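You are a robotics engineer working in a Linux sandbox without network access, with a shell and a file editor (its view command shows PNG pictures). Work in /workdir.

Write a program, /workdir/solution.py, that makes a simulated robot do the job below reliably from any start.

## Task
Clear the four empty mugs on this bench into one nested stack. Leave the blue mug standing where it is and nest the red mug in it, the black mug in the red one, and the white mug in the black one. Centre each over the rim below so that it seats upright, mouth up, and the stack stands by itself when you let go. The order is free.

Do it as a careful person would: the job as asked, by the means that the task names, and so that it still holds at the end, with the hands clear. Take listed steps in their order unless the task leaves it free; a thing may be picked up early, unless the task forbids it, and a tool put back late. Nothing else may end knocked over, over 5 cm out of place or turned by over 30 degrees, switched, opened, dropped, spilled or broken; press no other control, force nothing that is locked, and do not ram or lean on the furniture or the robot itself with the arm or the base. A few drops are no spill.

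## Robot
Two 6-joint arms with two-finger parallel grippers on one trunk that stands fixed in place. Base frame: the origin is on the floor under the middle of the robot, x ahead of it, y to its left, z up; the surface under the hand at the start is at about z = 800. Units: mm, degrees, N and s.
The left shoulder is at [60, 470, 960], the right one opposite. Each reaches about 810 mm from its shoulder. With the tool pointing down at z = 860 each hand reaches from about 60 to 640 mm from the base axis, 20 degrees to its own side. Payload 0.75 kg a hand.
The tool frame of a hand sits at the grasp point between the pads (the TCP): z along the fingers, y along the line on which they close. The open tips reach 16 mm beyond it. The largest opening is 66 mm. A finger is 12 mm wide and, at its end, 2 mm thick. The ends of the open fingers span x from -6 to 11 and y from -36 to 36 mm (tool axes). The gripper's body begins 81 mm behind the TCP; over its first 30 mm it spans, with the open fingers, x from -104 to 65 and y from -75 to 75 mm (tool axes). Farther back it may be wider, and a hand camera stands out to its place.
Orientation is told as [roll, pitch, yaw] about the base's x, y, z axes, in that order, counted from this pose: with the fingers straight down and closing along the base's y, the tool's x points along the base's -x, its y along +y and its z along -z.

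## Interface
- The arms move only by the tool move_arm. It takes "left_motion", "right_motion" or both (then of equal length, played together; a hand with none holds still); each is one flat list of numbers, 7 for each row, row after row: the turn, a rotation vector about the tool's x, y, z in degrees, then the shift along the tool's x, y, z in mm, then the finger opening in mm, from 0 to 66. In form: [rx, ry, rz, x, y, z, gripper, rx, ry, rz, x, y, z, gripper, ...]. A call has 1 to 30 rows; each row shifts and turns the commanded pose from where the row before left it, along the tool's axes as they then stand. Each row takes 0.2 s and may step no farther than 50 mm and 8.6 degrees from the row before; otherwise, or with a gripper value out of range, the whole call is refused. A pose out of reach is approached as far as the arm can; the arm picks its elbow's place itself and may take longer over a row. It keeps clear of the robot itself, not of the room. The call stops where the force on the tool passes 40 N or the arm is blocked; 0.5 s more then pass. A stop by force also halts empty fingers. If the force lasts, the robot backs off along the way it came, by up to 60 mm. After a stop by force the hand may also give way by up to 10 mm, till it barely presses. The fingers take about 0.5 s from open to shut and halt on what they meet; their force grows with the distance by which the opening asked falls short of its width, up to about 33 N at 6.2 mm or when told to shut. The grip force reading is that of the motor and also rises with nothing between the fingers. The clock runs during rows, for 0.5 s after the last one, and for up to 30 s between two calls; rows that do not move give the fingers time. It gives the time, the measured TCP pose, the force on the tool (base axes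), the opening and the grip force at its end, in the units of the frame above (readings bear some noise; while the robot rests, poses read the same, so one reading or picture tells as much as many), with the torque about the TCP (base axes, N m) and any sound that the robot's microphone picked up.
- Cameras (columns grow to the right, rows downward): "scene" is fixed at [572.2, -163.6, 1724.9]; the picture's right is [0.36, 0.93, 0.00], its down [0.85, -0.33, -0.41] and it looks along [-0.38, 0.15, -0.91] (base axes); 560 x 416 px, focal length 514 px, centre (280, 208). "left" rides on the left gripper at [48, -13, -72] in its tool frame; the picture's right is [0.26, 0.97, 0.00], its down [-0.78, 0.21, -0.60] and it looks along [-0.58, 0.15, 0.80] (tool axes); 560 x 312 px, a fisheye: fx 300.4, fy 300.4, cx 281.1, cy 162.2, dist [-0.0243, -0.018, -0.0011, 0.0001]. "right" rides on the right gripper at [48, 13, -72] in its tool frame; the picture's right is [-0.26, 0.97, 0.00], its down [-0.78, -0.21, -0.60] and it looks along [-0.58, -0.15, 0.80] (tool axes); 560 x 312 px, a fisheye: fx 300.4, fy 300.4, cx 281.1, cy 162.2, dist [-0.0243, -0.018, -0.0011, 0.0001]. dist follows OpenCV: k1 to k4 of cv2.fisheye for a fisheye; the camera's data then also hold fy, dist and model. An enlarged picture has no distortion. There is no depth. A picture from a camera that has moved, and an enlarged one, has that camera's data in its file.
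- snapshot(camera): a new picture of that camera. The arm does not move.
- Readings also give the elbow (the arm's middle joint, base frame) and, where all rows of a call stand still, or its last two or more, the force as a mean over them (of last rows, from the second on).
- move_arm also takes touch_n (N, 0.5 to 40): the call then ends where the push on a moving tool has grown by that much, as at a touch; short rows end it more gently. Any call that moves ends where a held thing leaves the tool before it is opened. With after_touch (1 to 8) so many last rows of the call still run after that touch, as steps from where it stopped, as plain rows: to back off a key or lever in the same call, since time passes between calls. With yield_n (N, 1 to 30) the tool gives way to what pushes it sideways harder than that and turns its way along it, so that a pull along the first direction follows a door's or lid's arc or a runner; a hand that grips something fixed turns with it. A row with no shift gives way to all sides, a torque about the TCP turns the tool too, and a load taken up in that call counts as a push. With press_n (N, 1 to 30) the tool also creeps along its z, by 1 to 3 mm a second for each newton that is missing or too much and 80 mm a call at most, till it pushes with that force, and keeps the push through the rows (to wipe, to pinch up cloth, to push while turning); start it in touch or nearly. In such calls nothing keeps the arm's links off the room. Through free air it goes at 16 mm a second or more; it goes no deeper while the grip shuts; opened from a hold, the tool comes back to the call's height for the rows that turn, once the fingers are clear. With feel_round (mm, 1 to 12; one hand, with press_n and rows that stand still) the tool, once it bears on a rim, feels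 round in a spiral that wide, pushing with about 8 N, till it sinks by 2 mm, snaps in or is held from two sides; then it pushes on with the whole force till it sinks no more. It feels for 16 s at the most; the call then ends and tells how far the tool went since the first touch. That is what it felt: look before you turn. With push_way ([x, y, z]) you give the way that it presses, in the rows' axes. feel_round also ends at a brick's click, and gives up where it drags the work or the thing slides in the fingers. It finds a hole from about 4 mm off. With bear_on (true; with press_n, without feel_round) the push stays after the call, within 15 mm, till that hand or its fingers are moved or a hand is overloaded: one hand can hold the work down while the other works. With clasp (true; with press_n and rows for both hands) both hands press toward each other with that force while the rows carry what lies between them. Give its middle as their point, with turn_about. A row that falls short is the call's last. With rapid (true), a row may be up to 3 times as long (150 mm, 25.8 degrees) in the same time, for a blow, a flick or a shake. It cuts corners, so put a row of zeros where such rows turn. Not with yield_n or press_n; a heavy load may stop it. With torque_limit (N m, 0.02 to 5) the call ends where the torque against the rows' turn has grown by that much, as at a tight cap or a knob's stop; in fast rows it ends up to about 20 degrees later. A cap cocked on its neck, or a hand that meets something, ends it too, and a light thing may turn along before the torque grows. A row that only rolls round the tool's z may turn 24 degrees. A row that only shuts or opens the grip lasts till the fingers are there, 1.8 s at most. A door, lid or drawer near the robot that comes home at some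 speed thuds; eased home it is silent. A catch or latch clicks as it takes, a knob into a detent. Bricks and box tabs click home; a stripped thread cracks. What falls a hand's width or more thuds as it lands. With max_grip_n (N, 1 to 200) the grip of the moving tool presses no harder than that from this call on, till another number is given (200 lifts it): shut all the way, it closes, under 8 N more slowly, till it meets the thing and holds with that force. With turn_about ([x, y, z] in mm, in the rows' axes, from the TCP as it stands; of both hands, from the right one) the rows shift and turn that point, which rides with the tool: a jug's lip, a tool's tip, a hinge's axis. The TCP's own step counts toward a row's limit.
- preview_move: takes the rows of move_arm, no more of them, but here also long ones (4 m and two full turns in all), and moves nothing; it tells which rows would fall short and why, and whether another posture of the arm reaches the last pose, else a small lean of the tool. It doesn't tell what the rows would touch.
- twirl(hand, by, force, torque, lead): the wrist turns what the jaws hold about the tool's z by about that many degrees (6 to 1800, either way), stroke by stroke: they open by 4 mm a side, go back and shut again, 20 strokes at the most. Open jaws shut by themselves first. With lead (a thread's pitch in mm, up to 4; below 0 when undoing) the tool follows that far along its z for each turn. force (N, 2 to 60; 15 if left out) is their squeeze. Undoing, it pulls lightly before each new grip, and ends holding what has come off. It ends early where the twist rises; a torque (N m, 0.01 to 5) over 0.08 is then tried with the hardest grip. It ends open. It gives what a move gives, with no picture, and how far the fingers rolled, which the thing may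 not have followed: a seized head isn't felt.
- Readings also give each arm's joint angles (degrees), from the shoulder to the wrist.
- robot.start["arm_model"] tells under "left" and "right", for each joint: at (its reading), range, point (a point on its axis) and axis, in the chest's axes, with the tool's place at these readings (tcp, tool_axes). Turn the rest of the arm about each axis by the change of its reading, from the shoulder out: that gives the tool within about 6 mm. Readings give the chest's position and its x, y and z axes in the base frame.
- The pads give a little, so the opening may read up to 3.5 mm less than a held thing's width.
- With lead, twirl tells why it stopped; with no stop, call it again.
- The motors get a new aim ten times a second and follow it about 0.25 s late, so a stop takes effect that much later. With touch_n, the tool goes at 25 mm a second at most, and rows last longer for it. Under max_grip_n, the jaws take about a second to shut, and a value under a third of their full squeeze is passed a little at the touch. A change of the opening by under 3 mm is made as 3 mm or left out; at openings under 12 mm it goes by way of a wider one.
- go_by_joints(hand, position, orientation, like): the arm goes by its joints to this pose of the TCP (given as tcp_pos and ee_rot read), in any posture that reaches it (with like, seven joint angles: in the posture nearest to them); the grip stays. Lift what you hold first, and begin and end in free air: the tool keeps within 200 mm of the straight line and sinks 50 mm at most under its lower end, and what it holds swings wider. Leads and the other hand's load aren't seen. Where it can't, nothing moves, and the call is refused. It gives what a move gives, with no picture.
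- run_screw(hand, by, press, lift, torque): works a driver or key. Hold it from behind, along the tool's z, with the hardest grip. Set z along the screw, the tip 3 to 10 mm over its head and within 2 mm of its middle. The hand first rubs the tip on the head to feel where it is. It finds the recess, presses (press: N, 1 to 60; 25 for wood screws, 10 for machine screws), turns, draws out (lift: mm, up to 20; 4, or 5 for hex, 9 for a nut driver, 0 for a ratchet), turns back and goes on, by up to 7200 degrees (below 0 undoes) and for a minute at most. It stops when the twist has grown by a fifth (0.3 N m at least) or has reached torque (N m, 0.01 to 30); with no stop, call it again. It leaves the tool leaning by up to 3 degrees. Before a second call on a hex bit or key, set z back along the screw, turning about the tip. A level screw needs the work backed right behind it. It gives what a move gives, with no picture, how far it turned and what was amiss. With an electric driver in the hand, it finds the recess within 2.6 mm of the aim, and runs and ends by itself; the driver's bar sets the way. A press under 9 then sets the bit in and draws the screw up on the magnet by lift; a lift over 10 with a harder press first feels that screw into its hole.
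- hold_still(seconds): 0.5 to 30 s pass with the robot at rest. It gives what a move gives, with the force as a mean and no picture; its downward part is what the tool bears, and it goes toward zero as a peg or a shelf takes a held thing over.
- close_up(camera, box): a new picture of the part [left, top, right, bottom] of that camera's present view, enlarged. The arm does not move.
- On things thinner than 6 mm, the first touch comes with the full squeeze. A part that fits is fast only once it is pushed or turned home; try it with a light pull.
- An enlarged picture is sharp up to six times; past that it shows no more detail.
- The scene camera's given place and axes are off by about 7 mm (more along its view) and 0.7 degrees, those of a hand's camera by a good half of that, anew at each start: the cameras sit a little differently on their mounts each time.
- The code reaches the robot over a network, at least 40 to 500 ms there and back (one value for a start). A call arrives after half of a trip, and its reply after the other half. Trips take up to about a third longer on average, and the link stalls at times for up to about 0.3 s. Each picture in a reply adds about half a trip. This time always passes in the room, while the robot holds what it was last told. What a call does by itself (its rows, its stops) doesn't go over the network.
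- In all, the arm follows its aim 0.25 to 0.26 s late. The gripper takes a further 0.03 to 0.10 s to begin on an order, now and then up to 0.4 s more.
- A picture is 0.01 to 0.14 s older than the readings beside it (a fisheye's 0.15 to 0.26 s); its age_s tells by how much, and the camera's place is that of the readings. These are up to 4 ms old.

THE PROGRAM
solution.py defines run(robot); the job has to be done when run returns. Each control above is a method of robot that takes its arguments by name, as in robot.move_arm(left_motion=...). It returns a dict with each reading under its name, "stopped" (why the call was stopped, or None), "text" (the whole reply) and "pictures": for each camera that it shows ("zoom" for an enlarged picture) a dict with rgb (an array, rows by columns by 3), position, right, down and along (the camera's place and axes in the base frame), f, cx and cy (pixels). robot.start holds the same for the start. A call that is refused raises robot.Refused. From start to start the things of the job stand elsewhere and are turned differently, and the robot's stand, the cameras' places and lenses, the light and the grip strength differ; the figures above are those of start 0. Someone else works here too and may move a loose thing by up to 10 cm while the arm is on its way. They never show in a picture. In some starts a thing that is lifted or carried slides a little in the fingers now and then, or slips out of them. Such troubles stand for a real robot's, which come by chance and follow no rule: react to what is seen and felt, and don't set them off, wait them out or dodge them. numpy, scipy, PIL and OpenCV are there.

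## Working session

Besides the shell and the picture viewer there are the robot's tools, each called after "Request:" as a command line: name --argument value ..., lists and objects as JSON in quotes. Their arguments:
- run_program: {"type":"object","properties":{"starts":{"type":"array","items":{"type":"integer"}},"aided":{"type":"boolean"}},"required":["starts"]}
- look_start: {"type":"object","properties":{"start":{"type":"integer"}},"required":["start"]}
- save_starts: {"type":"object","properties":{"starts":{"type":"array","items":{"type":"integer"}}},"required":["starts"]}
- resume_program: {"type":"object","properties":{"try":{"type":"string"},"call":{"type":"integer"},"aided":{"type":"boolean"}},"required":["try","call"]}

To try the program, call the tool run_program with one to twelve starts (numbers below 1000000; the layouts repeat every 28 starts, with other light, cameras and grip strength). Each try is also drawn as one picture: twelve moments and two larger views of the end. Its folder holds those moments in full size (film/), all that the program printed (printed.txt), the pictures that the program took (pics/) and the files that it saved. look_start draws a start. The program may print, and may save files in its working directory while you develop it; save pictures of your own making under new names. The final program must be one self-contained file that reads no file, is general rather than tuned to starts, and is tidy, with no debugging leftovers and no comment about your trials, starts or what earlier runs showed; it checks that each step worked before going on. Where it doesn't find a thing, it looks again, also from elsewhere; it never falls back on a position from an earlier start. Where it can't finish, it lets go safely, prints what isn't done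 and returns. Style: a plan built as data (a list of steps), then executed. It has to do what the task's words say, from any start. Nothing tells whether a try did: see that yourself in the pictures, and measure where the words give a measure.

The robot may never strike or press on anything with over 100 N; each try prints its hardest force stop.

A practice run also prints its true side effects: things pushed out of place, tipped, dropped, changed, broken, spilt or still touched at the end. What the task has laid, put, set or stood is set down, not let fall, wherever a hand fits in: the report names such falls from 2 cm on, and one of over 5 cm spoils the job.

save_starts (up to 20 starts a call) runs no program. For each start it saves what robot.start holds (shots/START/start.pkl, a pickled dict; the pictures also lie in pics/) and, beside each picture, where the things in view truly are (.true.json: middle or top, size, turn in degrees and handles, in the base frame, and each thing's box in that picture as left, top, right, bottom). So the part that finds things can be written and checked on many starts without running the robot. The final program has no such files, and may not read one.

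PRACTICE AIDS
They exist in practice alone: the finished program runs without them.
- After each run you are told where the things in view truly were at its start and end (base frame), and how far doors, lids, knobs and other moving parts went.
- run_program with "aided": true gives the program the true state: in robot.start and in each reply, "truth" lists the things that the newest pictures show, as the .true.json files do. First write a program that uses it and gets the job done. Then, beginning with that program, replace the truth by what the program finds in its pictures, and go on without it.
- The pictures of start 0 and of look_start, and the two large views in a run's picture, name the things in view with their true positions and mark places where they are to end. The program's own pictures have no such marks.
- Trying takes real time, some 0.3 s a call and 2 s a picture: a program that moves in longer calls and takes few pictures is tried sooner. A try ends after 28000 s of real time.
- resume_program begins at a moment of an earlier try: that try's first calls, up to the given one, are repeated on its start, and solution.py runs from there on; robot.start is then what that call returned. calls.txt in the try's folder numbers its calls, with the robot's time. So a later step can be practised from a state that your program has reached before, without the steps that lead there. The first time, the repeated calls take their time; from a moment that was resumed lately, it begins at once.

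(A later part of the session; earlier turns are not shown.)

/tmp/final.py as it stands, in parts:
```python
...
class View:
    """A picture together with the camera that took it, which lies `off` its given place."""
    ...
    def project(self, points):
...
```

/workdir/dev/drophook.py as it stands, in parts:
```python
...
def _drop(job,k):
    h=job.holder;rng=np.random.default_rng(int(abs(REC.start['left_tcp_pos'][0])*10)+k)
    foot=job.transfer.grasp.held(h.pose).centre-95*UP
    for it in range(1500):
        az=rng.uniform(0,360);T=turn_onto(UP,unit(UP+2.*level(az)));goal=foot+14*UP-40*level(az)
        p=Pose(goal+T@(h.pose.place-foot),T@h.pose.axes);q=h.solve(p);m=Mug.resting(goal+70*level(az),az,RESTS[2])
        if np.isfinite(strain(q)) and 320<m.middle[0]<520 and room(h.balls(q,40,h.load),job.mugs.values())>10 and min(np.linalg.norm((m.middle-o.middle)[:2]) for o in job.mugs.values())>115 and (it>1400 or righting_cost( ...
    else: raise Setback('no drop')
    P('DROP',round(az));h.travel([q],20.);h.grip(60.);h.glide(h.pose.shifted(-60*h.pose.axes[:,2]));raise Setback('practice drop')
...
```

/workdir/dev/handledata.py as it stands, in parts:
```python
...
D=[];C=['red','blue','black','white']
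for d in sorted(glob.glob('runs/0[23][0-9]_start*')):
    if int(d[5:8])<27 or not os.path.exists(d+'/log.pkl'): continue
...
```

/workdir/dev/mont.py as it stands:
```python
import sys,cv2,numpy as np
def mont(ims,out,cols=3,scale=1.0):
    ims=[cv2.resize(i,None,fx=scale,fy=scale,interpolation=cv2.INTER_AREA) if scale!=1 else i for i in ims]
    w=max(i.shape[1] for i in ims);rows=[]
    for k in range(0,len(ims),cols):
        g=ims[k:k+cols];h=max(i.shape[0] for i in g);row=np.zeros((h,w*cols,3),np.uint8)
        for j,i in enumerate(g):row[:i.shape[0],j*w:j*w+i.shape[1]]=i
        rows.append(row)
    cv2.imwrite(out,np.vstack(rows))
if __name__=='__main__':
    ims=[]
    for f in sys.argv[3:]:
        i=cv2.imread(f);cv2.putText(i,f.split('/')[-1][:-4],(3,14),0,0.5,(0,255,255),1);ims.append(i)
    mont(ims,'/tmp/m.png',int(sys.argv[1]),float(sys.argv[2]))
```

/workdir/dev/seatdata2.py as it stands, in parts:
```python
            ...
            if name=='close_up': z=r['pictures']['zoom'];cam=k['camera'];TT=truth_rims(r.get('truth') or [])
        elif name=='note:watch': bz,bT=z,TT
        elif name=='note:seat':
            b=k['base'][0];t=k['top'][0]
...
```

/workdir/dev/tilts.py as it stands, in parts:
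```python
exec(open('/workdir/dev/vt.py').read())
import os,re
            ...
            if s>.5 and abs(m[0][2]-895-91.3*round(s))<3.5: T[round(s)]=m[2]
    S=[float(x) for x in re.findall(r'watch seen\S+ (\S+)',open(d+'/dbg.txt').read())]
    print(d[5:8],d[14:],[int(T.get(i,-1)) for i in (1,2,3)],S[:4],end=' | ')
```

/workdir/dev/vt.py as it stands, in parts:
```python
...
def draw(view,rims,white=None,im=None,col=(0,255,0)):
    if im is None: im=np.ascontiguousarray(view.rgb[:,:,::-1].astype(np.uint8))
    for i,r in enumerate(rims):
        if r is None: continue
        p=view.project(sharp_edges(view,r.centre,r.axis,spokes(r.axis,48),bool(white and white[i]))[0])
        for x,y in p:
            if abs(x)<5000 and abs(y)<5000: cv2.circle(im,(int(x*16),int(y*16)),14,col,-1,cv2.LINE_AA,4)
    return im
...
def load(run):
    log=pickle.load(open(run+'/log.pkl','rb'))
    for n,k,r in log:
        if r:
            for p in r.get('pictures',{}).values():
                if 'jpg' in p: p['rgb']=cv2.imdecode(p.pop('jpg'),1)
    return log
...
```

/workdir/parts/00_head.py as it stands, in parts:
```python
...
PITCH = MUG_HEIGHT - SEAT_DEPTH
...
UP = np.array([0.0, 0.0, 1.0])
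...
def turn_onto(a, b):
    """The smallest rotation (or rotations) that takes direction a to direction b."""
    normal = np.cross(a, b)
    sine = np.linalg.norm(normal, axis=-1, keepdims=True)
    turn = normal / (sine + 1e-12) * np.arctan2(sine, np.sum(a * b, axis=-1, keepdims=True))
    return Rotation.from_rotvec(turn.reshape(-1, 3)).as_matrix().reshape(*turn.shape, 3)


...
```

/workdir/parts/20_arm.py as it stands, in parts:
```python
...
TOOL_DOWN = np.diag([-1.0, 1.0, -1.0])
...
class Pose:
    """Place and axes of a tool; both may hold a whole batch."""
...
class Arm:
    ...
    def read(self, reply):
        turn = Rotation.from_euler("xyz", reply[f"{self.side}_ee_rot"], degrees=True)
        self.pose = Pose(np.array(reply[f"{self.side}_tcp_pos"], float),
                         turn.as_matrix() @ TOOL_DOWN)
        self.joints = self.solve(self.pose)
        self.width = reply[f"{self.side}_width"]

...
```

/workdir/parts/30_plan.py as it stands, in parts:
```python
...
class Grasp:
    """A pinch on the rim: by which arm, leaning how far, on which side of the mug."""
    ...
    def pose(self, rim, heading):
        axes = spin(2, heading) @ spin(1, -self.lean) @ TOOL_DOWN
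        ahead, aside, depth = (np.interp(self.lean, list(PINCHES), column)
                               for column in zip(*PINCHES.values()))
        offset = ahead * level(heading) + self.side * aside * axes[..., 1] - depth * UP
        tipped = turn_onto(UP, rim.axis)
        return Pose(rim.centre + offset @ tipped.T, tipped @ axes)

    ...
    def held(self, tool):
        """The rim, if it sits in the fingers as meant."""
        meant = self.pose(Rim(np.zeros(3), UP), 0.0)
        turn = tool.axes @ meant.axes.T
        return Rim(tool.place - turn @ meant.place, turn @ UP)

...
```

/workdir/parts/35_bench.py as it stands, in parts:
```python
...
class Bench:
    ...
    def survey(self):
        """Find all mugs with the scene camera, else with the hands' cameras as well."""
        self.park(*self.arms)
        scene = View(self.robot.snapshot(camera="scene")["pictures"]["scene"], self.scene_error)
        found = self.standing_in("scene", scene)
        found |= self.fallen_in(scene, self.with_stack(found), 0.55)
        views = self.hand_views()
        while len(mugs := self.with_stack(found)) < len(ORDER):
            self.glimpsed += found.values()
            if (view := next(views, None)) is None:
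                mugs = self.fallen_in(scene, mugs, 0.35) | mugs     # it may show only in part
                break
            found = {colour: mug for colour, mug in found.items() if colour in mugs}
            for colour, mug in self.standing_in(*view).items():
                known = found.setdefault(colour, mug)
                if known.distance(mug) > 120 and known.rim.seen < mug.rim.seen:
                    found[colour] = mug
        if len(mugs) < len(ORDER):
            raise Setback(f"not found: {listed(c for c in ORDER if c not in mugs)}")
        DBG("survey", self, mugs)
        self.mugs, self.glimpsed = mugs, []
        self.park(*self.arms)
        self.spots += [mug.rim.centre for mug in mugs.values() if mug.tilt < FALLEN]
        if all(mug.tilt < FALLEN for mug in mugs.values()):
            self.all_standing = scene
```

View /tmp/m.png

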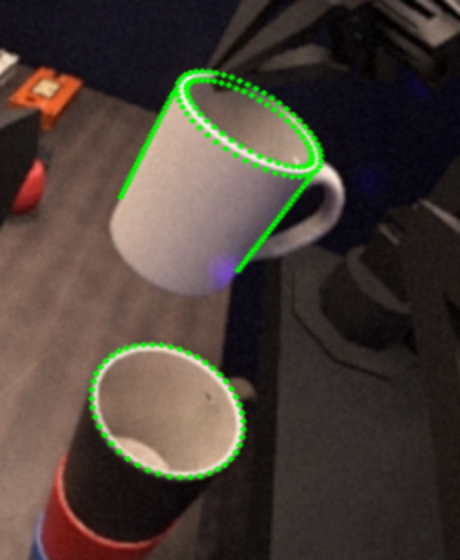

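```bash
cd /workdir; cat > dev/waitdata.py <<'E'
exec(open('/workdir/dev/vt.py').read())
import re,os
D=[]
for d in sorted(glob.glob('runs/0[23][0-9]_start*')):
    if int(d[5:8])<27 or not os.path.exists(d+'/log.pkl'): continue
    L=pickle.load(open(d+'/log.pkl','rb'));ch=[l.split('choose')[1].replace('[',' ').replace(']',' ').split() for l in open(d+'/dbg.txt') if ' choose ' in l];c=-1;w=None
    for i,(n,k,r) in enumerate(L):
        if n=='note:choose': c+=1;w=None;first=True
        if n=='snapshot' and k['camera']!='scene': snap=i
        if r and 'left_tcp_pos' in r: last=r
        if n=='note:watch' and first: w=(snap,last)
        if n=='note:seat' and first and w:
            first=False;s=ch[c][0];pose=lambda r:Pose(np.array(r[s+'_tcp_pos']),Rotation.from_euler('xyz',r[s+'_ee_rot'],degrees=True).as_matrix()@TOOL_DOWN)
            g=Grasp(None,float(ch[c][1]),int(ch[c][2]));gz=float(ch[c][8]);exp=g.held(pose(last)).centre[2]-gz
            U=turn_onto(k['base'][1],UP);top=U@(k['top'][0]-k['base'][0])
            D.append(dict(run=d[5:],drop=exp-(top[2]-PITCH),lean=g.lean,side=g.side,arm=s,pic=next(iter(L[w[0]][2]['pictures'].values())),base=k['base'],top=k['top'],w=last[s+'_width'],z=gz,wait=pose(w[1]).place,over=pose(last).place,axis=k['axis'],off=k['off']))
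pickle.dump(D,open('/tmp/wait.pkl','wb'))
E
cat > /tmp/a.py <<'E'
exec(open('/workdir/dev/vt.py').read())
D=sorted(pickle.load(open('/tmp/wait.pkl','rb')),key=lambda k:-k['drop']);print(len(D),np.percentile([k['drop'] for k in D],[5,25,50,75,90,95]));ims=[]
for k in D[:14]:
    p=dict(k['pic']);p['rgb']=cv2.imdecode(p['jpg'],1);v=View(p);x,y=v.project(k['top'][0]+k['wait']-k['over']).astype(int);im=np.pad(draw(v,[]),((200,200),(200,200),(0,0)))
    im=cv2.resize(im[y+135:y+265,x+135:x+265],(220,220),interpolation=cv2.INTER_CUBIC);im=np.uint8(255*(im/255)**.65);cv2.putText(im,'%d l%d w%.1f'%(k['drop'],k['lean'],k['w']),(3,212),0,.6,(0,255,255),2);ims.append(im)
cv2.imwrite('/tmp/m.png',np.vstack([np.hstack(ims[:7]),np.hstack(ims[7:])]))
E
python3 dev/waitdata.py; python3 /tmp/a.py
```

```text
140 [-4.61  0.03  2.23  6.17 10.58 17.17]
```

View /tmp/m.png

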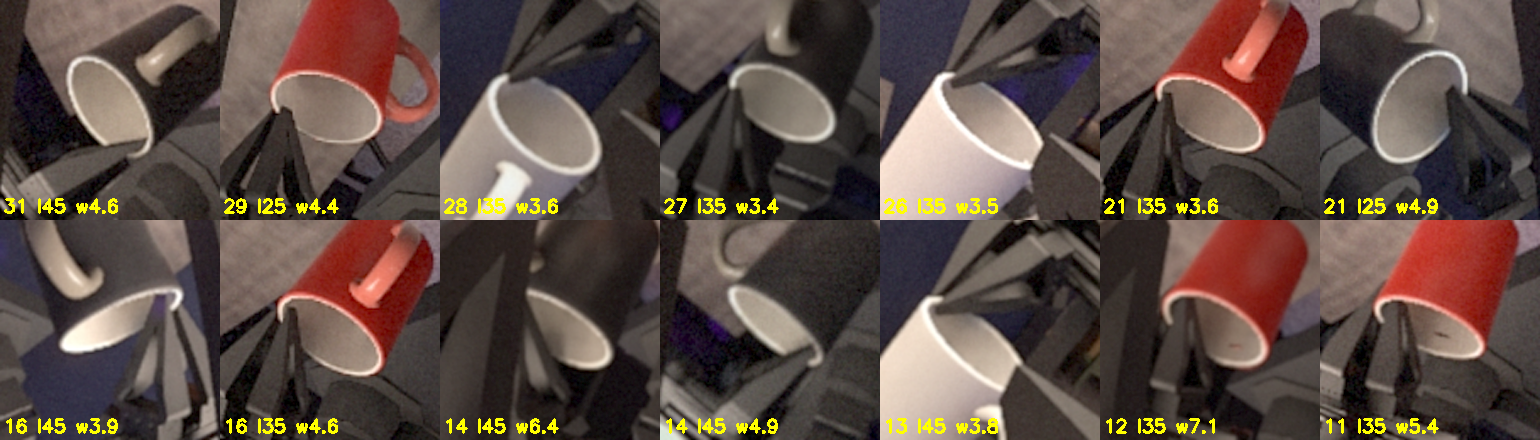

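```bash
cd /workdir; wc -l parts/*.py; cat parts/40_job.py
```

```text
  106 parts/00_head.py
  243 parts/10_vision.py
   97 parts/15_mugs.py
   73 parts/17_fallen.py
  278 parts/20_arm.py
  383 parts/30_plan.py
  176 parts/35_bench.py
  423 parts/40_job.py
 1779 total
# ---------------------------------------------------------------- the job

PINCHED = (2.0, 16.0)                           # finger opening with a mug's wall in between
LOOSE = 16.0                                    # the fingers are off the wall but still round it
RELEASED = 30.0
GOOD_TILT = 3.0                                 # a nested mug that leans more is seated anew
GOOD_OFFSET = 7.0                               # so is one whose foot has moved with the lower mug
GOOD_SLOPE = 3.0                                # one set down steeper than this needs a new grip
TWISTS = (7.0, -14.0, 19.0)                     # turned a little, a mug that rocks may sit firm
ROUNDS = 14

# The steps that take a mug into the stack, those that stand it on a free spot of the bench,
# and those that turn a fallen mug so that its mouth can be reached.
NEST = ("choose_nesting", "reach", "lift", "carry", "watch", "seat", "withdraw", "inspect",
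        "review")
SHIFT = ("choose_spot", "reach", "lift", "carry", "straighten", "set_down", "withdraw", "review")
SWING = ("push", "look_again")


class Job(Bench):
    """The plan and its steps; each step checks its own outcome."""

    def __init__(self, robot):
        super().__init__(robot)
        self.failed = []                        # grasps that came to nothing
        self.transfer = self.held = None        # the transfer under way and the mug in the fingers
        self.watch_view = None                  # the watching hand's picture, ...
        self.base = self.top = None             # ... the lower and upper rim as it sees them, ...
        self.upright = None                     # ... and the turn that takes its slant out

    def plan(self):
        """What is left to do, as a list of (step, colour); it ends early at a push."""
        left = ORDER[self.nested():]
        astray = [colour for colour in left
                  if self.mugs[colour].storey or self.mugs[colour].tilt > FALLEN]
        astray.sort(key=lambda colour: -self.mugs[colour].storey)
        steps = []
        for colour in astray:
            mug = self.mugs[colour]
            if mug.tilt > FALLEN and (len(self.failed) > 3 or righting_cost(
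                    self.arms, mug, self.others(colour)) == np.inf):
                return steps + [(step, colour) for step in SWING]
            steps += [(step, colour) for step in SHIFT]
        for colour in left:
            if colour != ORDER[0]:
                direct = astray or self.nesting(colour, self.mugs[colour])
                steps += [(step, colour) for step in (NEST if direct else SHIFT + NEST)]
        return steps

    # ------------------------------------------------------------ helpers

    @property
    def holder(self):
        return self.transfer.grasp.arm

    @property
    def watcher(self):
        return self.other(self.holder)

    def others(self, colour):
        return [mug for name, mug in self.mugs.items() if name != colour]

    def nesting(self, colour, mug):
        """The transfer that nests a mug when its turn has come, or None."""
        storey, stack = ORDER.index(colour), []
        for k, name in enumerate(ORDER[:storey + 1]):
            if k < max(self.nested(), 1):
                stack.append(self.mugs[name])
            else:
                below = stack[-1].rim
                rim = Rim(below.centre + PITCH * unit(below.axis + UP), UP)
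                stack.append(Mug(rim, self.mugs[name].handle))
        others = stack[:-1] + [self.mugs[name] for name in ORDER[storey + 1:]]
        return plan_transfer(self.arms, mug, others, stack[-1].rim, self.failed, watched=True)

    def sight(self, arm, view, guess, colour, spread, tilt=10.0):
        """The rim near a guess in an enlarged picture of a hand's camera, or None."""
        zoom = close_up(self.robot, arm.side, view, guess.centre, MUG_RADIUS + spread + 12)
        mug = self.mugs.get(colour) or self.transfer.moved(self.held[1])
        return find_rim(zoom, guess, colour, mug.handle, spread, tilt)

    def check_hold(self, colour):
        if not PINCHED[0] < self.holder.width < PINCHED[1]:
            raise Setback(f"the {colour} mug is not in the fingers")

    def gauge(self, colour, guess):
        """Measure the rim that is to take a mug, while that waits aside."""
        below = ORDER[ORDER.index(colour) - 1]
        seen = self.sight(self.watcher, self.watch_view, guess, below, 50.0)
        self.base = seen and self.sight(self.watcher, self.watch_view, seen, below, 10.0, 2.0)
        if self.base is None:
            raise Setback("the stack is not where it was")
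        DBG("watch", self, seen)

    def gauge_again(self, colour):
        """Measure it anew after the mug has stood in it, and see that it has stayed upright."""
        below, before = ORDER[ORDER.index(colour) - 1], self.base
        self.gauge(colour, before)
        shift = self.upright @ (self.base.centre - before.centre)
        mug = self.mugs[below]
        mug.rim = Rim(mug.rim.centre + shift, self.upright @ self.base.axis)
        if mug.storey and mug.tilt > MOST_TILT:
            raise Setback(f"the {below} mug has come to lean")

    def misfit(self, colour, spreads=((10.0, 5.0), (45.0, 25.0))):
        """Look at the upper mug, wider if need be: its foot's offset from the seat and its axis."""
        for spread in spreads:
            if rim := self.sight(self.watcher, self.watch_view, self.top, colour, *spread):
                self.top = rim
                offset = self.upright @ (rim.foot - self.base.centre + SEAT_DEPTH * self.base.axis)
                DBG("seat", self, offset, self.upright @ self.top.axis, self.top)
                return offset, self.upright @ rim.axis
        raise Setback(f"the {colour} mug is not to be seen over the stack")

    def steer(self, pose):
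        """Move the hand that holds a mug, and with it the place where its rim is expected."""
        arm, before = self.holder, self.holder.pose
        arm.glide(pose, 4.0)
        centre, turn = self.transfer.grasp.held(before).centre, arm.pose.axes @ before.axes.T
        moved = arm.pose.place + turn @ (centre - before.place) - centre
        self.top = Rim(self.top.centre + self.upright.T @ moved,
                       self.upright.T @ turn @ self.upright @ self.top.axis)

    def lower(self, colour):
        """Steer the held mug into its seat: it may only be as low as it is centred and upright.

        One that has turned in the fingers may be out of reach when upright.  It is then set on
        the near edge of its foot; the angle by which it leans is returned.
        """
        arm, slope, aim, due, pushes = self.holder, 0, UP, 0.0, 0
        for _ in range(25):
            offset, axis = self.misfit(colour)
            miss = offset - due
            gap, error = miss[2], np.linalg.norm(miss[:2]) + 0.7 * angle_between(axis, aim)
            if error < 3.0 and gap < 3.4 + 2 * pushes:      # a gap that will not close is none
                return slope
            if gap < SEAT_DEPTH:                # no pushing sideways against the lower rim
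                target = arm.pose.shifted(((1.5 if error < 3.0 else 9.0) - gap) * UP)
            else:
                height = (25.0 if error > 8 else 13.0 if error > 3
                          else 7.5 if error > 1.5 or gap > 11 else 0.6)
                pushes = pushes + 1 if height < 1 else 0
                foot = self.transfer.grasp.held(arm.pose).centre - MUG_HEIGHT * axis
                goal, turn = foot + height * UP - offset, turn_onto(axis, UP)
                erect = arm.pose.turned(turn, foot).shifted(goal - foot)
                ahead = FOOT_RADIUS * unit(np.cross(erect.axes[:, 1], UP))
                target, slope = arm.lean_into_reach(erect, goal - ahead)
                tipped = target.axes @ erect.axes.T
                aim, due = tipped @ UP, tipped @ ahead - ahead
            self.steer(target)
            self.check_hold(colour)
        raise Setback(f"the {colour} mug does not go into its seat")

    def regrip(self, colour, gripped, lean):
        """Take the fingers along the rim after a mug that has settled, lean them back and shut."""
        arm, before = self.holder, self.holder.pose
        centre, closing = self.transfer.grasp.held(before).centre, before.axes[:, 1]
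        for _ in range(2):
            axis = self.upright @ self.top.axis
            turn = Rotation.from_matrix(turn_onto(self.upright @ gripped.axis, axis))
            shift = (self.upright @ (self.top.centre - gripped.centre) - 2 * axis
                     + turn.apply(before.place - centre) - (before.place - centre))
            axes = before.axes @ spin(1, turn.as_rotvec(degrees=True) @ closing - lean)
            arm.glide(Pose(before.place + shift - (shift @ closing) * closing, axes), 4.0)
            self.misfit(colour)
        arm.grip(0.0)
        self.check_hold(colour)

    # ------------------------------------------------------------ steps

    def push(self, colour):
        self.failed = []
        front = min(spot[0] for spot in self.spots) - 25
        push = plan_push(self.arms, self.mugs[colour], self.others(colour), front)
        if push is None:
            raise Setback(f"there is no room to turn the {colour} mug")
        arm, (over, beside, *arc) = push
        DBG("push", self, arm.side, beside.place, arc[-1].place, len(arc))
        arm.opening = 0.0
        self.go(arm, arm.solve(over))
        try:
            if arm.settle(beside, near=4.0, blocked=15.0) > 10:
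                raise Setback(f"the fingers did not get down beside the {colour} mug")
            arm.trace([arm.solve(pose) for a, b in itertools.pairwise([beside, *arc, arc[-2]])
                       for pose in between(a, b, 5.0, 2.0)])
        finally:
            arm.glide(arm.pose.shifted(OVER_FALLEN * UP))

    def look_again(self, colour):
        before = self.mugs[colour]
        self.survey()
        if self.mugs[colour].distance(before) < 15:
            raise Setback(f"the {colour} mug has not turned")

    def choose_nesting(self, colour):
        mug = self.mugs[colour]
        if self.nested() != ORDER.index(colour) or any(
                self.mugs[name].storey or self.mugs[name].tilt > FALLEN
                for name in ORDER[self.nested():]):
            raise Setback("the mugs no longer stand as planned")
        self.transfer = self.nesting(colour, mug)
        if self.transfer is None:
            raise Setback(f"the {colour} mug has to stand elsewhere first")
        DBG("choose", self)

    def choose_spot(self, colour):
        """Choose a free spot on the bench from where the mug can be taken to the stack."""
        mug, others, options = self.mugs[colour], self.others(colour), []
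        for spot in free_spots(self.arms, self.spots, others):
            shift = plan_transfer(self.arms, mug, others, spot, self.failed, watched=False)
            if shift:
                onward = colour != ORDER[0] and self.nesting(colour, shift.moved(mug))
                options.append((shift.cost + (onward.cost if onward else 50.0)
                                + np.linalg.norm(spot.centre - mug.rim.centre) / 100, shift))
        if not options:
            raise Setback(f"the {colour} mug is out of reach")
        self.transfer = min(options, key=lambda option: option[0])[1]
        DBG("choose", self)

    def reach(self, colour):
        """Bring the open fingers round the rim, steered by the hand's own camera."""
        arm, grasp, heading = self.holder, self.transfer.grasp, self.transfer.pick_heading
        rim, slant = self.mugs[colour].rim, np.eye(3)
        arm.opening = GRIP_OPENING
        self.go(arm, arm.solve(grasp.look_pose(rim, heading)))
        for spread in (35.0, 15.0, 15.0, 15.0):
            tcp = arm.pose.place
            guess = Rim(tcp + slant @ (rim.centre - tcp), slant @ rim.axis)
            seen = self.sight(arm, arm.look(), guess, colour, spread)
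            if seen is None:
                raise Setback(f"the {colour} mug is not where it was")
            # Up to a limit, a rim that looks tilted tells how the hand is slanted.
            share = MOST_SLANT / max(angle_between(rim.axis, seen.axis), MOST_SLANT)
            slant = turn_onto(rim.axis, unit(rim.axis + share * (seen.axis - rim.axis)))
            rim = Rim(tcp + slant.T @ (seen.centre - tcp), slant.T @ seen.axis)
            wanted = grasp.look_pose(rim, heading)
            wanted.axes = slant @ wanted.axes
            DBG("approach", self, seen, rim.centre, wanted)
            if np.linalg.norm(wanted.place - tcp) < 6 and angle_between(
                    wanted.axes[:, 2], arm.pose.axes[:, 2]) < 2:
                break
            arm.glide(wanted)
        self.align((rim.centre - self.mugs[colour].rim.centre) * [1, 1, 0], self.transfer.goal)
        wanted = grasp.pose(rim, heading)
        wanted.axes = slant @ wanted.axes
        arm.settle(wanted.shifted(POISE * rim.axis), near=2.0)
        DBG("poised", self)
        left = arm.settle(wanted, near=2.0, blocked=12.0)
        DBG("down", self, left)
        if left > 6:
            raise Setback(f"the fingers did not get round the rim of the {colour} mug")

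    def lift(self, colour):
        arm = self.holder
        arm.grip(0.0)
        DBG("shut", self)
        self.check_hold(colour)
        rim = Rim(self.transfer.grasp.held(arm.pose).centre, UP)
        self.held = colour, replace(self.mugs.pop(colour), rim=rim)
        arm.load = self.transfer.grasp.load(self.held[1].handle - self.transfer.pick_heading)
        rise = CARRY + max(LEVELS[0] - rim.centre[2], 0.0)
        arm.settle(arm.pose.shifted(rise * UP), near=8.0)
        DBG("lifted", self)
        self.check_hold(colour)

    def watch(self, colour):
        """Point the free hand's camera at the stack, anew if a finger hides it, and measure it."""
        arm, rim = self.watcher, self.mugs[ORDER[ORDER.index(colour) - 1]].rim
        self.go(arm, self.transfer.watch_posture)
        for again in (False, True):
            self.robot.hold_still(seconds=0.5)
            self.watch_view = arm.look()
            self.gauge(colour, self.base if again else rim)
            if again or self.base.seen > 0.9:
                break
            eye = self.watch_view.eye
            turn = turn_onto(unit(rim.centre - eye), unit(self.base.centre - eye))
            arm.glide(arm.pose.turned(turn, eye))
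        self.upright = turn_onto(self.base.axis, rim.axis)

    def carry(self, colour):
        arm, transfer = self.holder, self.transfer
        if transfer.watch_posture is None:
            over = transfer.grasp.pose(transfer.goal, transfer.goal_heading).shifted(CARRY * UP)
        else:
            over = transfer.grasp.wait_pose(transfer.goal, transfer.goal_heading)
        self.go(arm, arm.solve(over), 25.0)
        DBG("carried", self, over)
        self.check_hold(colour)

    def seat(self, colour):
        """Lower the mug and loosen the fingers; if it then leans, pinch it again and repeat."""
        arm, transfer = self.holder, self.transfer
        grasp, heading = transfer.grasp, transfer.goal_heading
        arm.glide(grasp.pose(transfer.goal, heading).shifted(HOVER * UP))
        axis = grasp.slid(0.5).held(arm.pose).axis
        self.top = Rim(self.base.centre + (PITCH + HOVER) * self.upright[2], axis @ self.upright)
        self.misfit(colour, [(45.0, 25.0)])
        for twist in (*TWISTS, None):
            slope, gripped = self.lower(colour), self.top
            arm.grip(LOOSE if slope < GOOD_SLOPE else GRIP_OPENING)
            DBG("opened", self, slope)
            offset, axis = self.misfit(colour)
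            if twist is None or (angle_between(axis, UP) < GOOD_TILT
                                 and np.linalg.norm(offset[:2]) < GOOD_OFFSET):
                break
            self.regrip(colour, gripped, slope + 4.0 * (slope >= GOOD_SLOPE))
            self.steer(arm.pose.shifted(25 * self.upright @ self.top.axis))
            away = grasp.aside + (HOVER - 25) * UP
            over = arm.pose.turned(spin(2, twist), grasp.held(arm.pose).centre)
            self.steer(arm.pose.shifted(away))
            self.gauge_again(colour)
            self.steer(over)
            transfer.goal_heading += twist
        self.let_go()

    def straighten(self, colour):
        """Hold a mug that has turned in the fingers upright again, over another spot if need be."""
        arm, transfer, others = self.holder, self.transfer, self.others(colour)
        handle = self.held[1].handle - transfer.pick_heading
        for _ in range(3):
            grasp = transfer.grasp.as_seen(arm.look(), arm.pose, colour == "white")
            DBG("lean", self, transfer.grasp.lean, round(grasp.lean))
            if abs(grasp.lean - transfer.grasp.lean) < 8:
                return
            spots = [transfer.goal, *free_spots(self.arms, self.spots, others)]
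            costs = np.array([place_costs(grasp, spot, others, handle)
                              + np.linalg.norm(spot.centre - transfer.goal.centre) / 30
                              for spot in spots])
            costs += np.abs(wrap(HEADINGS - transfer.goal_heading)) / 30
            if costs.min() == np.inf:
                return
            k, j = np.unravel_index(np.argmin(costs), costs.shape)
            transfer.grasp, transfer.goal, transfer.goal_heading = grasp, spots[k], HEADINGS[j]
            arm.load = grasp.load(handle)
            self.carry(colour)

    def set_down(self, colour):
        """Lower the mug step by step until the bench bears it."""
        arm, transfer = self.holder, self.transfer
        goal = transfer.grasp.pose(transfer.goal, transfer.goal_heading)
        while (height := arm.pose.place[2] - goal.place[2]) > -12:
            arm.glide(goal.shifted((height - 7) * UP))
            DBG("step", self, height)
            if arm.pose.place[2] - goal.place[2] > height - 2.5 and height < CARRY - 6:
                break
        self.check_hold(colour)
        self.let_go()

    def let_go(self):
        """Open the fingers round a mug that stands at the transfer's goal."""
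        (colour, mug), transfer = self.held, self.transfer
        self.holder.grip(max(self.holder.opening, RELEASED))
        self.holder.load, self.held = (), None
        self.mugs[colour] = transfer.moved(mug)

    def withdraw(self, colour):
        arm = self.holder
        raised = arm.pose.shifted(LIFT * UP)
        arm.glide(arm.lean_into_reach(raised, raised.place)[0])
        if raised.place[2] - arm.pose.place[2] > 0.4 * LIFT:
            raise Setback(f"the fingers did not come clear of the {colour} mug")

    def inspect(self, colour):
        """With the hand away, see how the mug stands."""
        offset, axis = self.misfit(colour)
        rim = self.mugs[colour].rim
        self.mugs[colour].rim = Rim(rim.centre + offset + MUG_HEIGHT * (axis - UP), axis)
        if angle_between(axis, UP) > MOST_TILT:
            raise Setback(f"the {colour} mug leans")

    def review(self, colour):
        """Look over the whole bench and see that the mug stands where it was put."""
        storey = self.mugs[colour].storey
        self.transfer, self.failed = None, []
        self.survey()
        if self.mugs[colour].storey != storey or self.mugs[colour].tilt > FALLEN:
            raise Setback(f"the {colour} mug has not stayed where it was put")

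    def recover(self):
        """After a setback: stand a held mug on the bench and get the hand clear of the mugs."""
        if self.transfer is None:
            return
        arm, transfer = self.holder, self.transfer
        if self.held and PINCHED[0] < arm.width < PINCHED[1]:
            colour, mug = self.held
            if transfer.watch_posture is not None:
                off_seat = transfer.grasp.held(arm.pose).centre - transfer.goal.centre
                if np.linalg.norm(off_seat) < ASIDE:
                    self.withdraw(colour)
                self.transfer = replace(transfer, goal=mug.rim, goal_heading=transfer.pick_heading,
                                        watch_posture=None)
            self.park(self.watcher)
            for step in (self.carry, self.straighten, self.set_down):
                step(colour)
        else:
            arm.load, self.held = (), None
            arm.grip(RELEASED)
        self.failed.append(transfer.grasp)
        self.transfer = None
        arm.glide(arm.pose.shifted(LIFT * unit(UP - arm.pose.axes[:, 2])))


def run(robot):
    job = Job(robot)
    for _ in range(ROUNDS):
        try:
            job.recover()
            job.survey()
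            for step, colour in job.plan():
                getattr(job, step)(colour)
            if job.nested() == len(ORDER):
                print("The four mugs stand in one stack.")
                return
        except (Setback, robot.Refused) as setback:
            print(f"Setback: {setback}.")
            DBG("SETBACK", job, setback)
    try:
        job.recover()
        job.park(*job.arms)
    except (Setback, robot.Refused) as setback:
        print(f"The hands could not be cleared: {setback}.")
    print(f"Not done, or not seen to be: {listed(ORDER[min(job.nested(), 3):])} in the stack.")
```

```bash
cd /workdir; cat parts/35_bench.py; cat parts/00_head.py
```

```text
# ---------------------------------------------------------------- the bench

LOOKOUTS = ((330.0, 0.0), (470.0, 0.0), (450.0, 250.0), (300.0, 330.0))     # x, y to the arm's side
MOST_SLANT = 8.0                                # between a hand's true and its read orientation
MOST_SCENE_ERROR = 40.0                         # a mug that stands farther off has been moved
MOST_TILT = 6.0                                 # of a mug that counts as seated upright


def listed(colours):
    return ", ".join(f"the {colour} mug" for colour in colours)


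class Bench:
    """What is known of the mugs, and the ways to look for them and to move among them."""

    def __init__(self, robot):
        self.robot = robot
        self.arms = [Arm(robot, side) for side in ("left", "right")]
        self.mugs = {}                          # by colour, without the one that is held
        self.glimpsed = []                      # mugs seen in a survey that is not yet complete
        self.spots = []                         # places on the bench where a mug has stood
        self.errors = [np.zeros(3)]             # of the scene camera, as the hands have found them
        self.all_standing = None                # the last scene picture in which none had fallen

    def other(self, arm):
        return self.arms[arm is self.arms[0]]

    def obstacles(self):
        return [*self.mugs.values(), *self.glimpsed]

    def go(self, arm, joints, pace=45.0):
        """Take an arm to a posture along a clear route."""
        for _ in range(3):
            arm.travel(plan_route(arm, joints, self.obstacles(), self.other(arm)), pace)
            if np.linalg.norm(arm.tool(joints).place - arm.pose.place) < 30:
                return
        raise Setback(f"the {arm.side} arm does not get to its place")

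    def park(self, *arms):
        for arm in arms:
            place = np.array([250.0, 1.1 * arm.shoulder[1], 1120.0])
            if np.linalg.norm(arm.pose.place - place) > 40:
                arm.opening = OPEN
                self.go(arm, arm.solve(Pose(place, spin(1, -20.0) @ TOOL_DOWN)))

    @property
    def scene_error(self):
        return np.median(self.errors, axis=0)

    def align(self, miss, goal):
        """Learn from how far a mug stood off its known place, and correct all known places."""
        before = self.scene_error
        if np.linalg.norm(before + miss) < MOST_SCENE_ERROR:
            self.errors.append(before + miss)
        for rim in (goal, *(mug.rim for mug in self.mugs.values())):
            rim.centre = rim.centre + self.scene_error - before

    def nested(self):
        """How many mugs, from the blue one up, stand in the stack as they should."""
        for storey, colour in enumerate(ORDER):
            mug = self.mugs.get(colour)
            if mug is None or mug.storey != storey or mug.tilt > MOST_TILT:
                return storey
        return len(ORDER)

    def standing_in(self, camera, view):
        """The standing mugs whose rims a picture shows, by colour."""
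        sighted = []
        for rim in level_rims(view, (LEVELS[:, None] + [-20, 5, 30]).ravel()):
            zoom = close_up(self.robot, camera, view, rim.centre - 20 * UP, 95.0)
            if zoom is None:
                continue
            colour = colour_of(zoom, rim)
            rim = fit_rim(zoom, rim, colour == "white")
            DBG("ring", self, camera, colour, rim)
            slant = np.eye(3) if camera == "scene" else turn_onto(rim.axis, UP)
            ray = slant @ (rim.centre - zoom.eye)
            height = LEVELS[np.argmin(np.abs(LEVELS - zoom.eye[2] - ray[2]))]
            if (rim.seen > 0.7 and angle_between(rim.axis, UP) < FALLEN
                    and abs(zoom.eye[2] + ray[2] - height) < 42):
                centre = zoom.eye + ray * (height - zoom.eye[2]) / ray[2]
                handle = handle_azimuth(zoom, rim, colour)
                sighted.append((colour, Mug(Rim(centre, UP, rim.seen), handle)))
        # Of two rings on one line of sight, the poorer is a mug's floor or a covered rim.
        sighted = spaced(sorted(sighted, key=lambda pair: -pair[1].rim.seen), 0.05,
                         key=lambda pair: unit(pair[1].rim.centre - view.eye))
        return dict(reversed(sighted))

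    def fallen_in(self, view, standing, least):
        """The fallen mugs in a scene picture, by colour; one may have been taken for standing."""
        matches = []
        for place in changed_places(view, self.all_standing or view):
            zoom = close_up(self.robot, "scene", view, place, 140.0)
            mug = match_rest(zoom, place, 60.0, np.arange(0.0, 360.0, 6.0))
            mug = match_rest(zoom, mug.middle, 10.0, azimuth_of(mug.rim.axis) + np.arange(-5, 6))
            DBG("rest", self, mug.middle, mug.tilt, azimuth_of(mug.rim.axis), mug.rim.seen)
            matches.append((mug, zoom))
        found = {}
        for mug, zoom in matches:
            if mug.rim.seen < least or mug.tilt < FALLEN or any(
                    other.rim.seen > mug.rim.seen and np.linalg.norm(other.middle - mug.middle) < 60
                    for other, _ in matches):
                continue
            pixel, near = view.project(mug.middle), 50 * view.scale(mug.middle)
            same = [colour for colour, other in standing.items()
                    if np.linalg.norm(view.project(other.middle) - pixel) < near]
            if any(standing[colour].storey or colour == ORDER[0] or mug.rim.seen < 0.66
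                   for colour in same):
                continue
            colours = same or [colour for colour in ORDER if colour not in standing]
            if len(colours) > 1:
                colours = [colour for colour in colours if colour == body_colour(zoom, mug)]
            for colour in colours:
                if colour not in found or mug.rim.seen > found[colour].rim.seen:
                    found[colour] = mug
        return found

    def with_stack(self, found):
        """The mugs found on the bench, and the stack if its top is where the known one allows."""
        mugs = {colour: mug for colour, mug in found.items() if not mug.storey}
        for colour, top in found.items():
            under = ORDER[:top.storey]
            known = [self.mugs.get(name) for name in under]
            if not under or any(name in found and found[name].tilt < FALLEN for name in under) or [
                    mug and mug.storey for mug in known] != list(range(top.storey)):
                continue
            shift = (top.rim.centre - known[-1].rim.centre) * [1, 1, 0]
            if np.linalg.norm(shift) > 130:
                continue
            shift *= np.linalg.norm(shift) > MUG_RADIUS     # the whole stack has been moved
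            for name, mug in zip(under, known):
                mugs[name] = Mug(Rim(mug.rim.centre + shift, mug.rim.axis), mug.handle)
            if colour in self.mugs and self.mugs[colour].storey == top.storey:
                top.rim.axis, top.handle = self.mugs[colour].rim.axis, self.mugs[colour].handle
            mugs[colour] = top
        return mugs

    def hand_views(self):
        """Pictures from the hands' cameras: of the highest rim known, then of all the bench."""
        top = sorted((mug.rim.centre for mug in self.mugs.values()), key=lambda rim: rim[2])[-1:]
        for arm in self.arms:
            side = math.copysign(1.0, arm.shoulder[1])
            for target in top + [np.array([x, side * y, LEVELS[0]]) for x, y in LOOKOUTS]:
                posture = plan_lookout(arm, target, self.obstacles())
                if posture is not None:
                    self.go(arm, posture)
                    yield arm.side, arm.look()
            self.park(arm)

    def survey(self):
        """Find all mugs with the scene camera, else with the hands' cameras as well."""
        self.park(*self.arms)
        scene = View(self.robot.snapshot(camera="scene")["pictures"]["scene"], self.scene_error)
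        found = self.standing_in("scene", scene)
        found |= self.fallen_in(scene, self.with_stack(found), 0.55)
        views = self.hand_views()
        while len(mugs := self.with_stack(found)) < len(ORDER):
            self.glimpsed += found.values()
            if (view := next(views, None)) is None:
                mugs = self.fallen_in(scene, mugs, 0.35) | mugs     # it may show only in part
                break
            found = {colour: mug for colour, mug in found.items() if colour in mugs}
            for colour, mug in self.standing_in(*view).items():
                known = found.setdefault(colour, mug)
                if known.distance(mug) > 120 and known.rim.seen < mug.rim.seen:
                    found[colour] = mug
        if len(mugs) < len(ORDER):
            raise Setback(f"not found: {listed(c for c in ORDER if c not in mugs)}")
        DBG("survey", self, mugs)
        self.mugs, self.glimpsed = mugs, []
        self.park(*self.arms)
        self.spots += [mug.rim.centre for mug in mugs.values() if mug.tilt < FALLEN]
        if all(mug.tilt < FALLEN for mug in mugs.values()):
            self.all_standing = scene


"""Nest the red, the black and the white mug on the blue one.

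One hand pinches a mug's rim and carries it over the stack.  The camera of the other hand
measures both rims and steers the mug until it is centred, upright and seated.
Lengths are in mm, angles in degrees, places in the base frame.
"""
import itertools
import math
from dataclasses import dataclass, replace

import cv2
import numpy as np
from scipy.ndimage import gaussian_filter1d, map_coordinates, maximum_filter
from scipy.spatial.transform import Rotation

ORDER = ("blue", "red", "black", "white")       # the finished stack, from the bench up
# Weights on the logarithms of a pixel's red, green and blue that make each glaze stand out.
TINTS = {"blue": (-2, 0, 2), "red": (2, -2, 0), "black": (0, 0, 0), "white": (0, 0, 1)}

BENCH = 800.0
MUG_HEIGHT = 95.0
MUG_RADIUS = 40.0
LIP = 2.25                                      # half the wall: radius of the rounded lip
WALL_RADIUS = MUG_RADIUS - LIP
FOOT_RADIUS = 34.5
GLAZE_RADIUS = 38.3                             # where the cream lining meets the colour
OVALITY, LONG_WAY = 0.0062, -55.0               # the mouth is longer this way from the handle
# The outer wall and the handle's middle line: distance from the mug's axis, depth below the rim.
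FLANK = np.linspace([39.6, 9.0], [38.3, 78.0], 24)
HANDLE_ARCH = np.array([[47, 13], [50, 12.5], [53, 13], [56, 14], [59, 15.5], [62, 18],
                        [65, 21], [68, 25], [70, 30]], float)
HANDLE_LOOP = np.array([[40, 15], *HANDLE_ARCH, [73, 40], [72, 51], [66, 63], [56, 71], [40, 75]])
# How a mug can come to rest: its tilt, the height of its middle, its handle's turn from underneath.
RESTS = ((0.0, 47.5, 0.0), (43.0, 60.0, 0.0), (90.0, 39.0, 65.0), (90.0, 39.0, -65.0))
FALLEN = 20.0                                   # a mug tilted by more than this is not standing
SEAT_DEPTH = 4.5                                # of a nested foot below the rim that holds it
PITCH = MUG_HEIGHT - SEAT_DEPTH
LEVELS = BENCH + MUG_HEIGHT + PITCH * np.arange(len(ORDER))     # of the rims in the stack

UP = np.array([0.0, 0.0, 1.0])


class Setback(Exception):
    """A step did not work out; the job goes on from a fresh look at the bench."""


# ---------------------------------------------------------------- geometry

def unit(v):
    return v / np.linalg.norm(v, axis=-1, keepdims=True)


def level(azimuth):
    """Horizontal unit vector(s) at an azimuth."""
    a = np.radians(azimuth)
    return np.stack([np.cos(a), np.sin(a), np.zeros_like(a)], axis=-1)


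def azimuth_of(v):
    return math.degrees(math.atan2(v[1], v[0]))


def wrap(angle):
    return (angle + 180.0) % 360.0 - 180.0


def spin(axis, angle):
    """Rotation matrix (or matrices) about the x, y or z axis, numbered 0, 1, 2."""
    a = np.radians(angle)
    i, j = (axis + 1) % 3, (axis + 2) % 3
    m = np.zeros(np.shape(a) + (3, 3))
    m[..., axis, axis] = 1.0
    m[..., i, i] = m[..., j, j] = np.cos(a)
    m[..., j, i] = np.sin(a)
    m[..., i, j] = -np.sin(a)
    return m


def angle_between(a, b):
    return math.degrees(math.atan2(np.linalg.norm(np.cross(a, b)), a @ b))


def turn_onto(a, b):
    """The smallest rotation (or rotations) that takes direction a to direction b."""
    normal = np.cross(a, b)
    sine = np.linalg.norm(normal, axis=-1, keepdims=True)
    turn = normal / (sine + 1e-12) * np.arctan2(sine, np.sum(a * b, axis=-1, keepdims=True))
    return Rotation.from_rotvec(turn.reshape(-1, 3)).as_matrix().reshape(*turn.shape, 3)


def spaced(things, apart, key=lambda place: place):
    """The things in their order, without those that lie too near an earlier one."""
    chosen = []
    for thing in things:
        if all(np.linalg.norm(key(thing) - key(other)) > apart for other in chosen):
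            chosen.append(thing)
    return chosen


def spokes(axis, count):
    """Unit vectors evenly spread round an axis."""
    first = unit(np.cross(axis, np.eye(3)[np.argmin(np.abs(axis))]))
    a = np.linspace(0.0, 2 * math.pi, count, endpoint=False)[:, None]
    return np.cos(a) * first + np.sin(a) * np.cross(axis, first)
```

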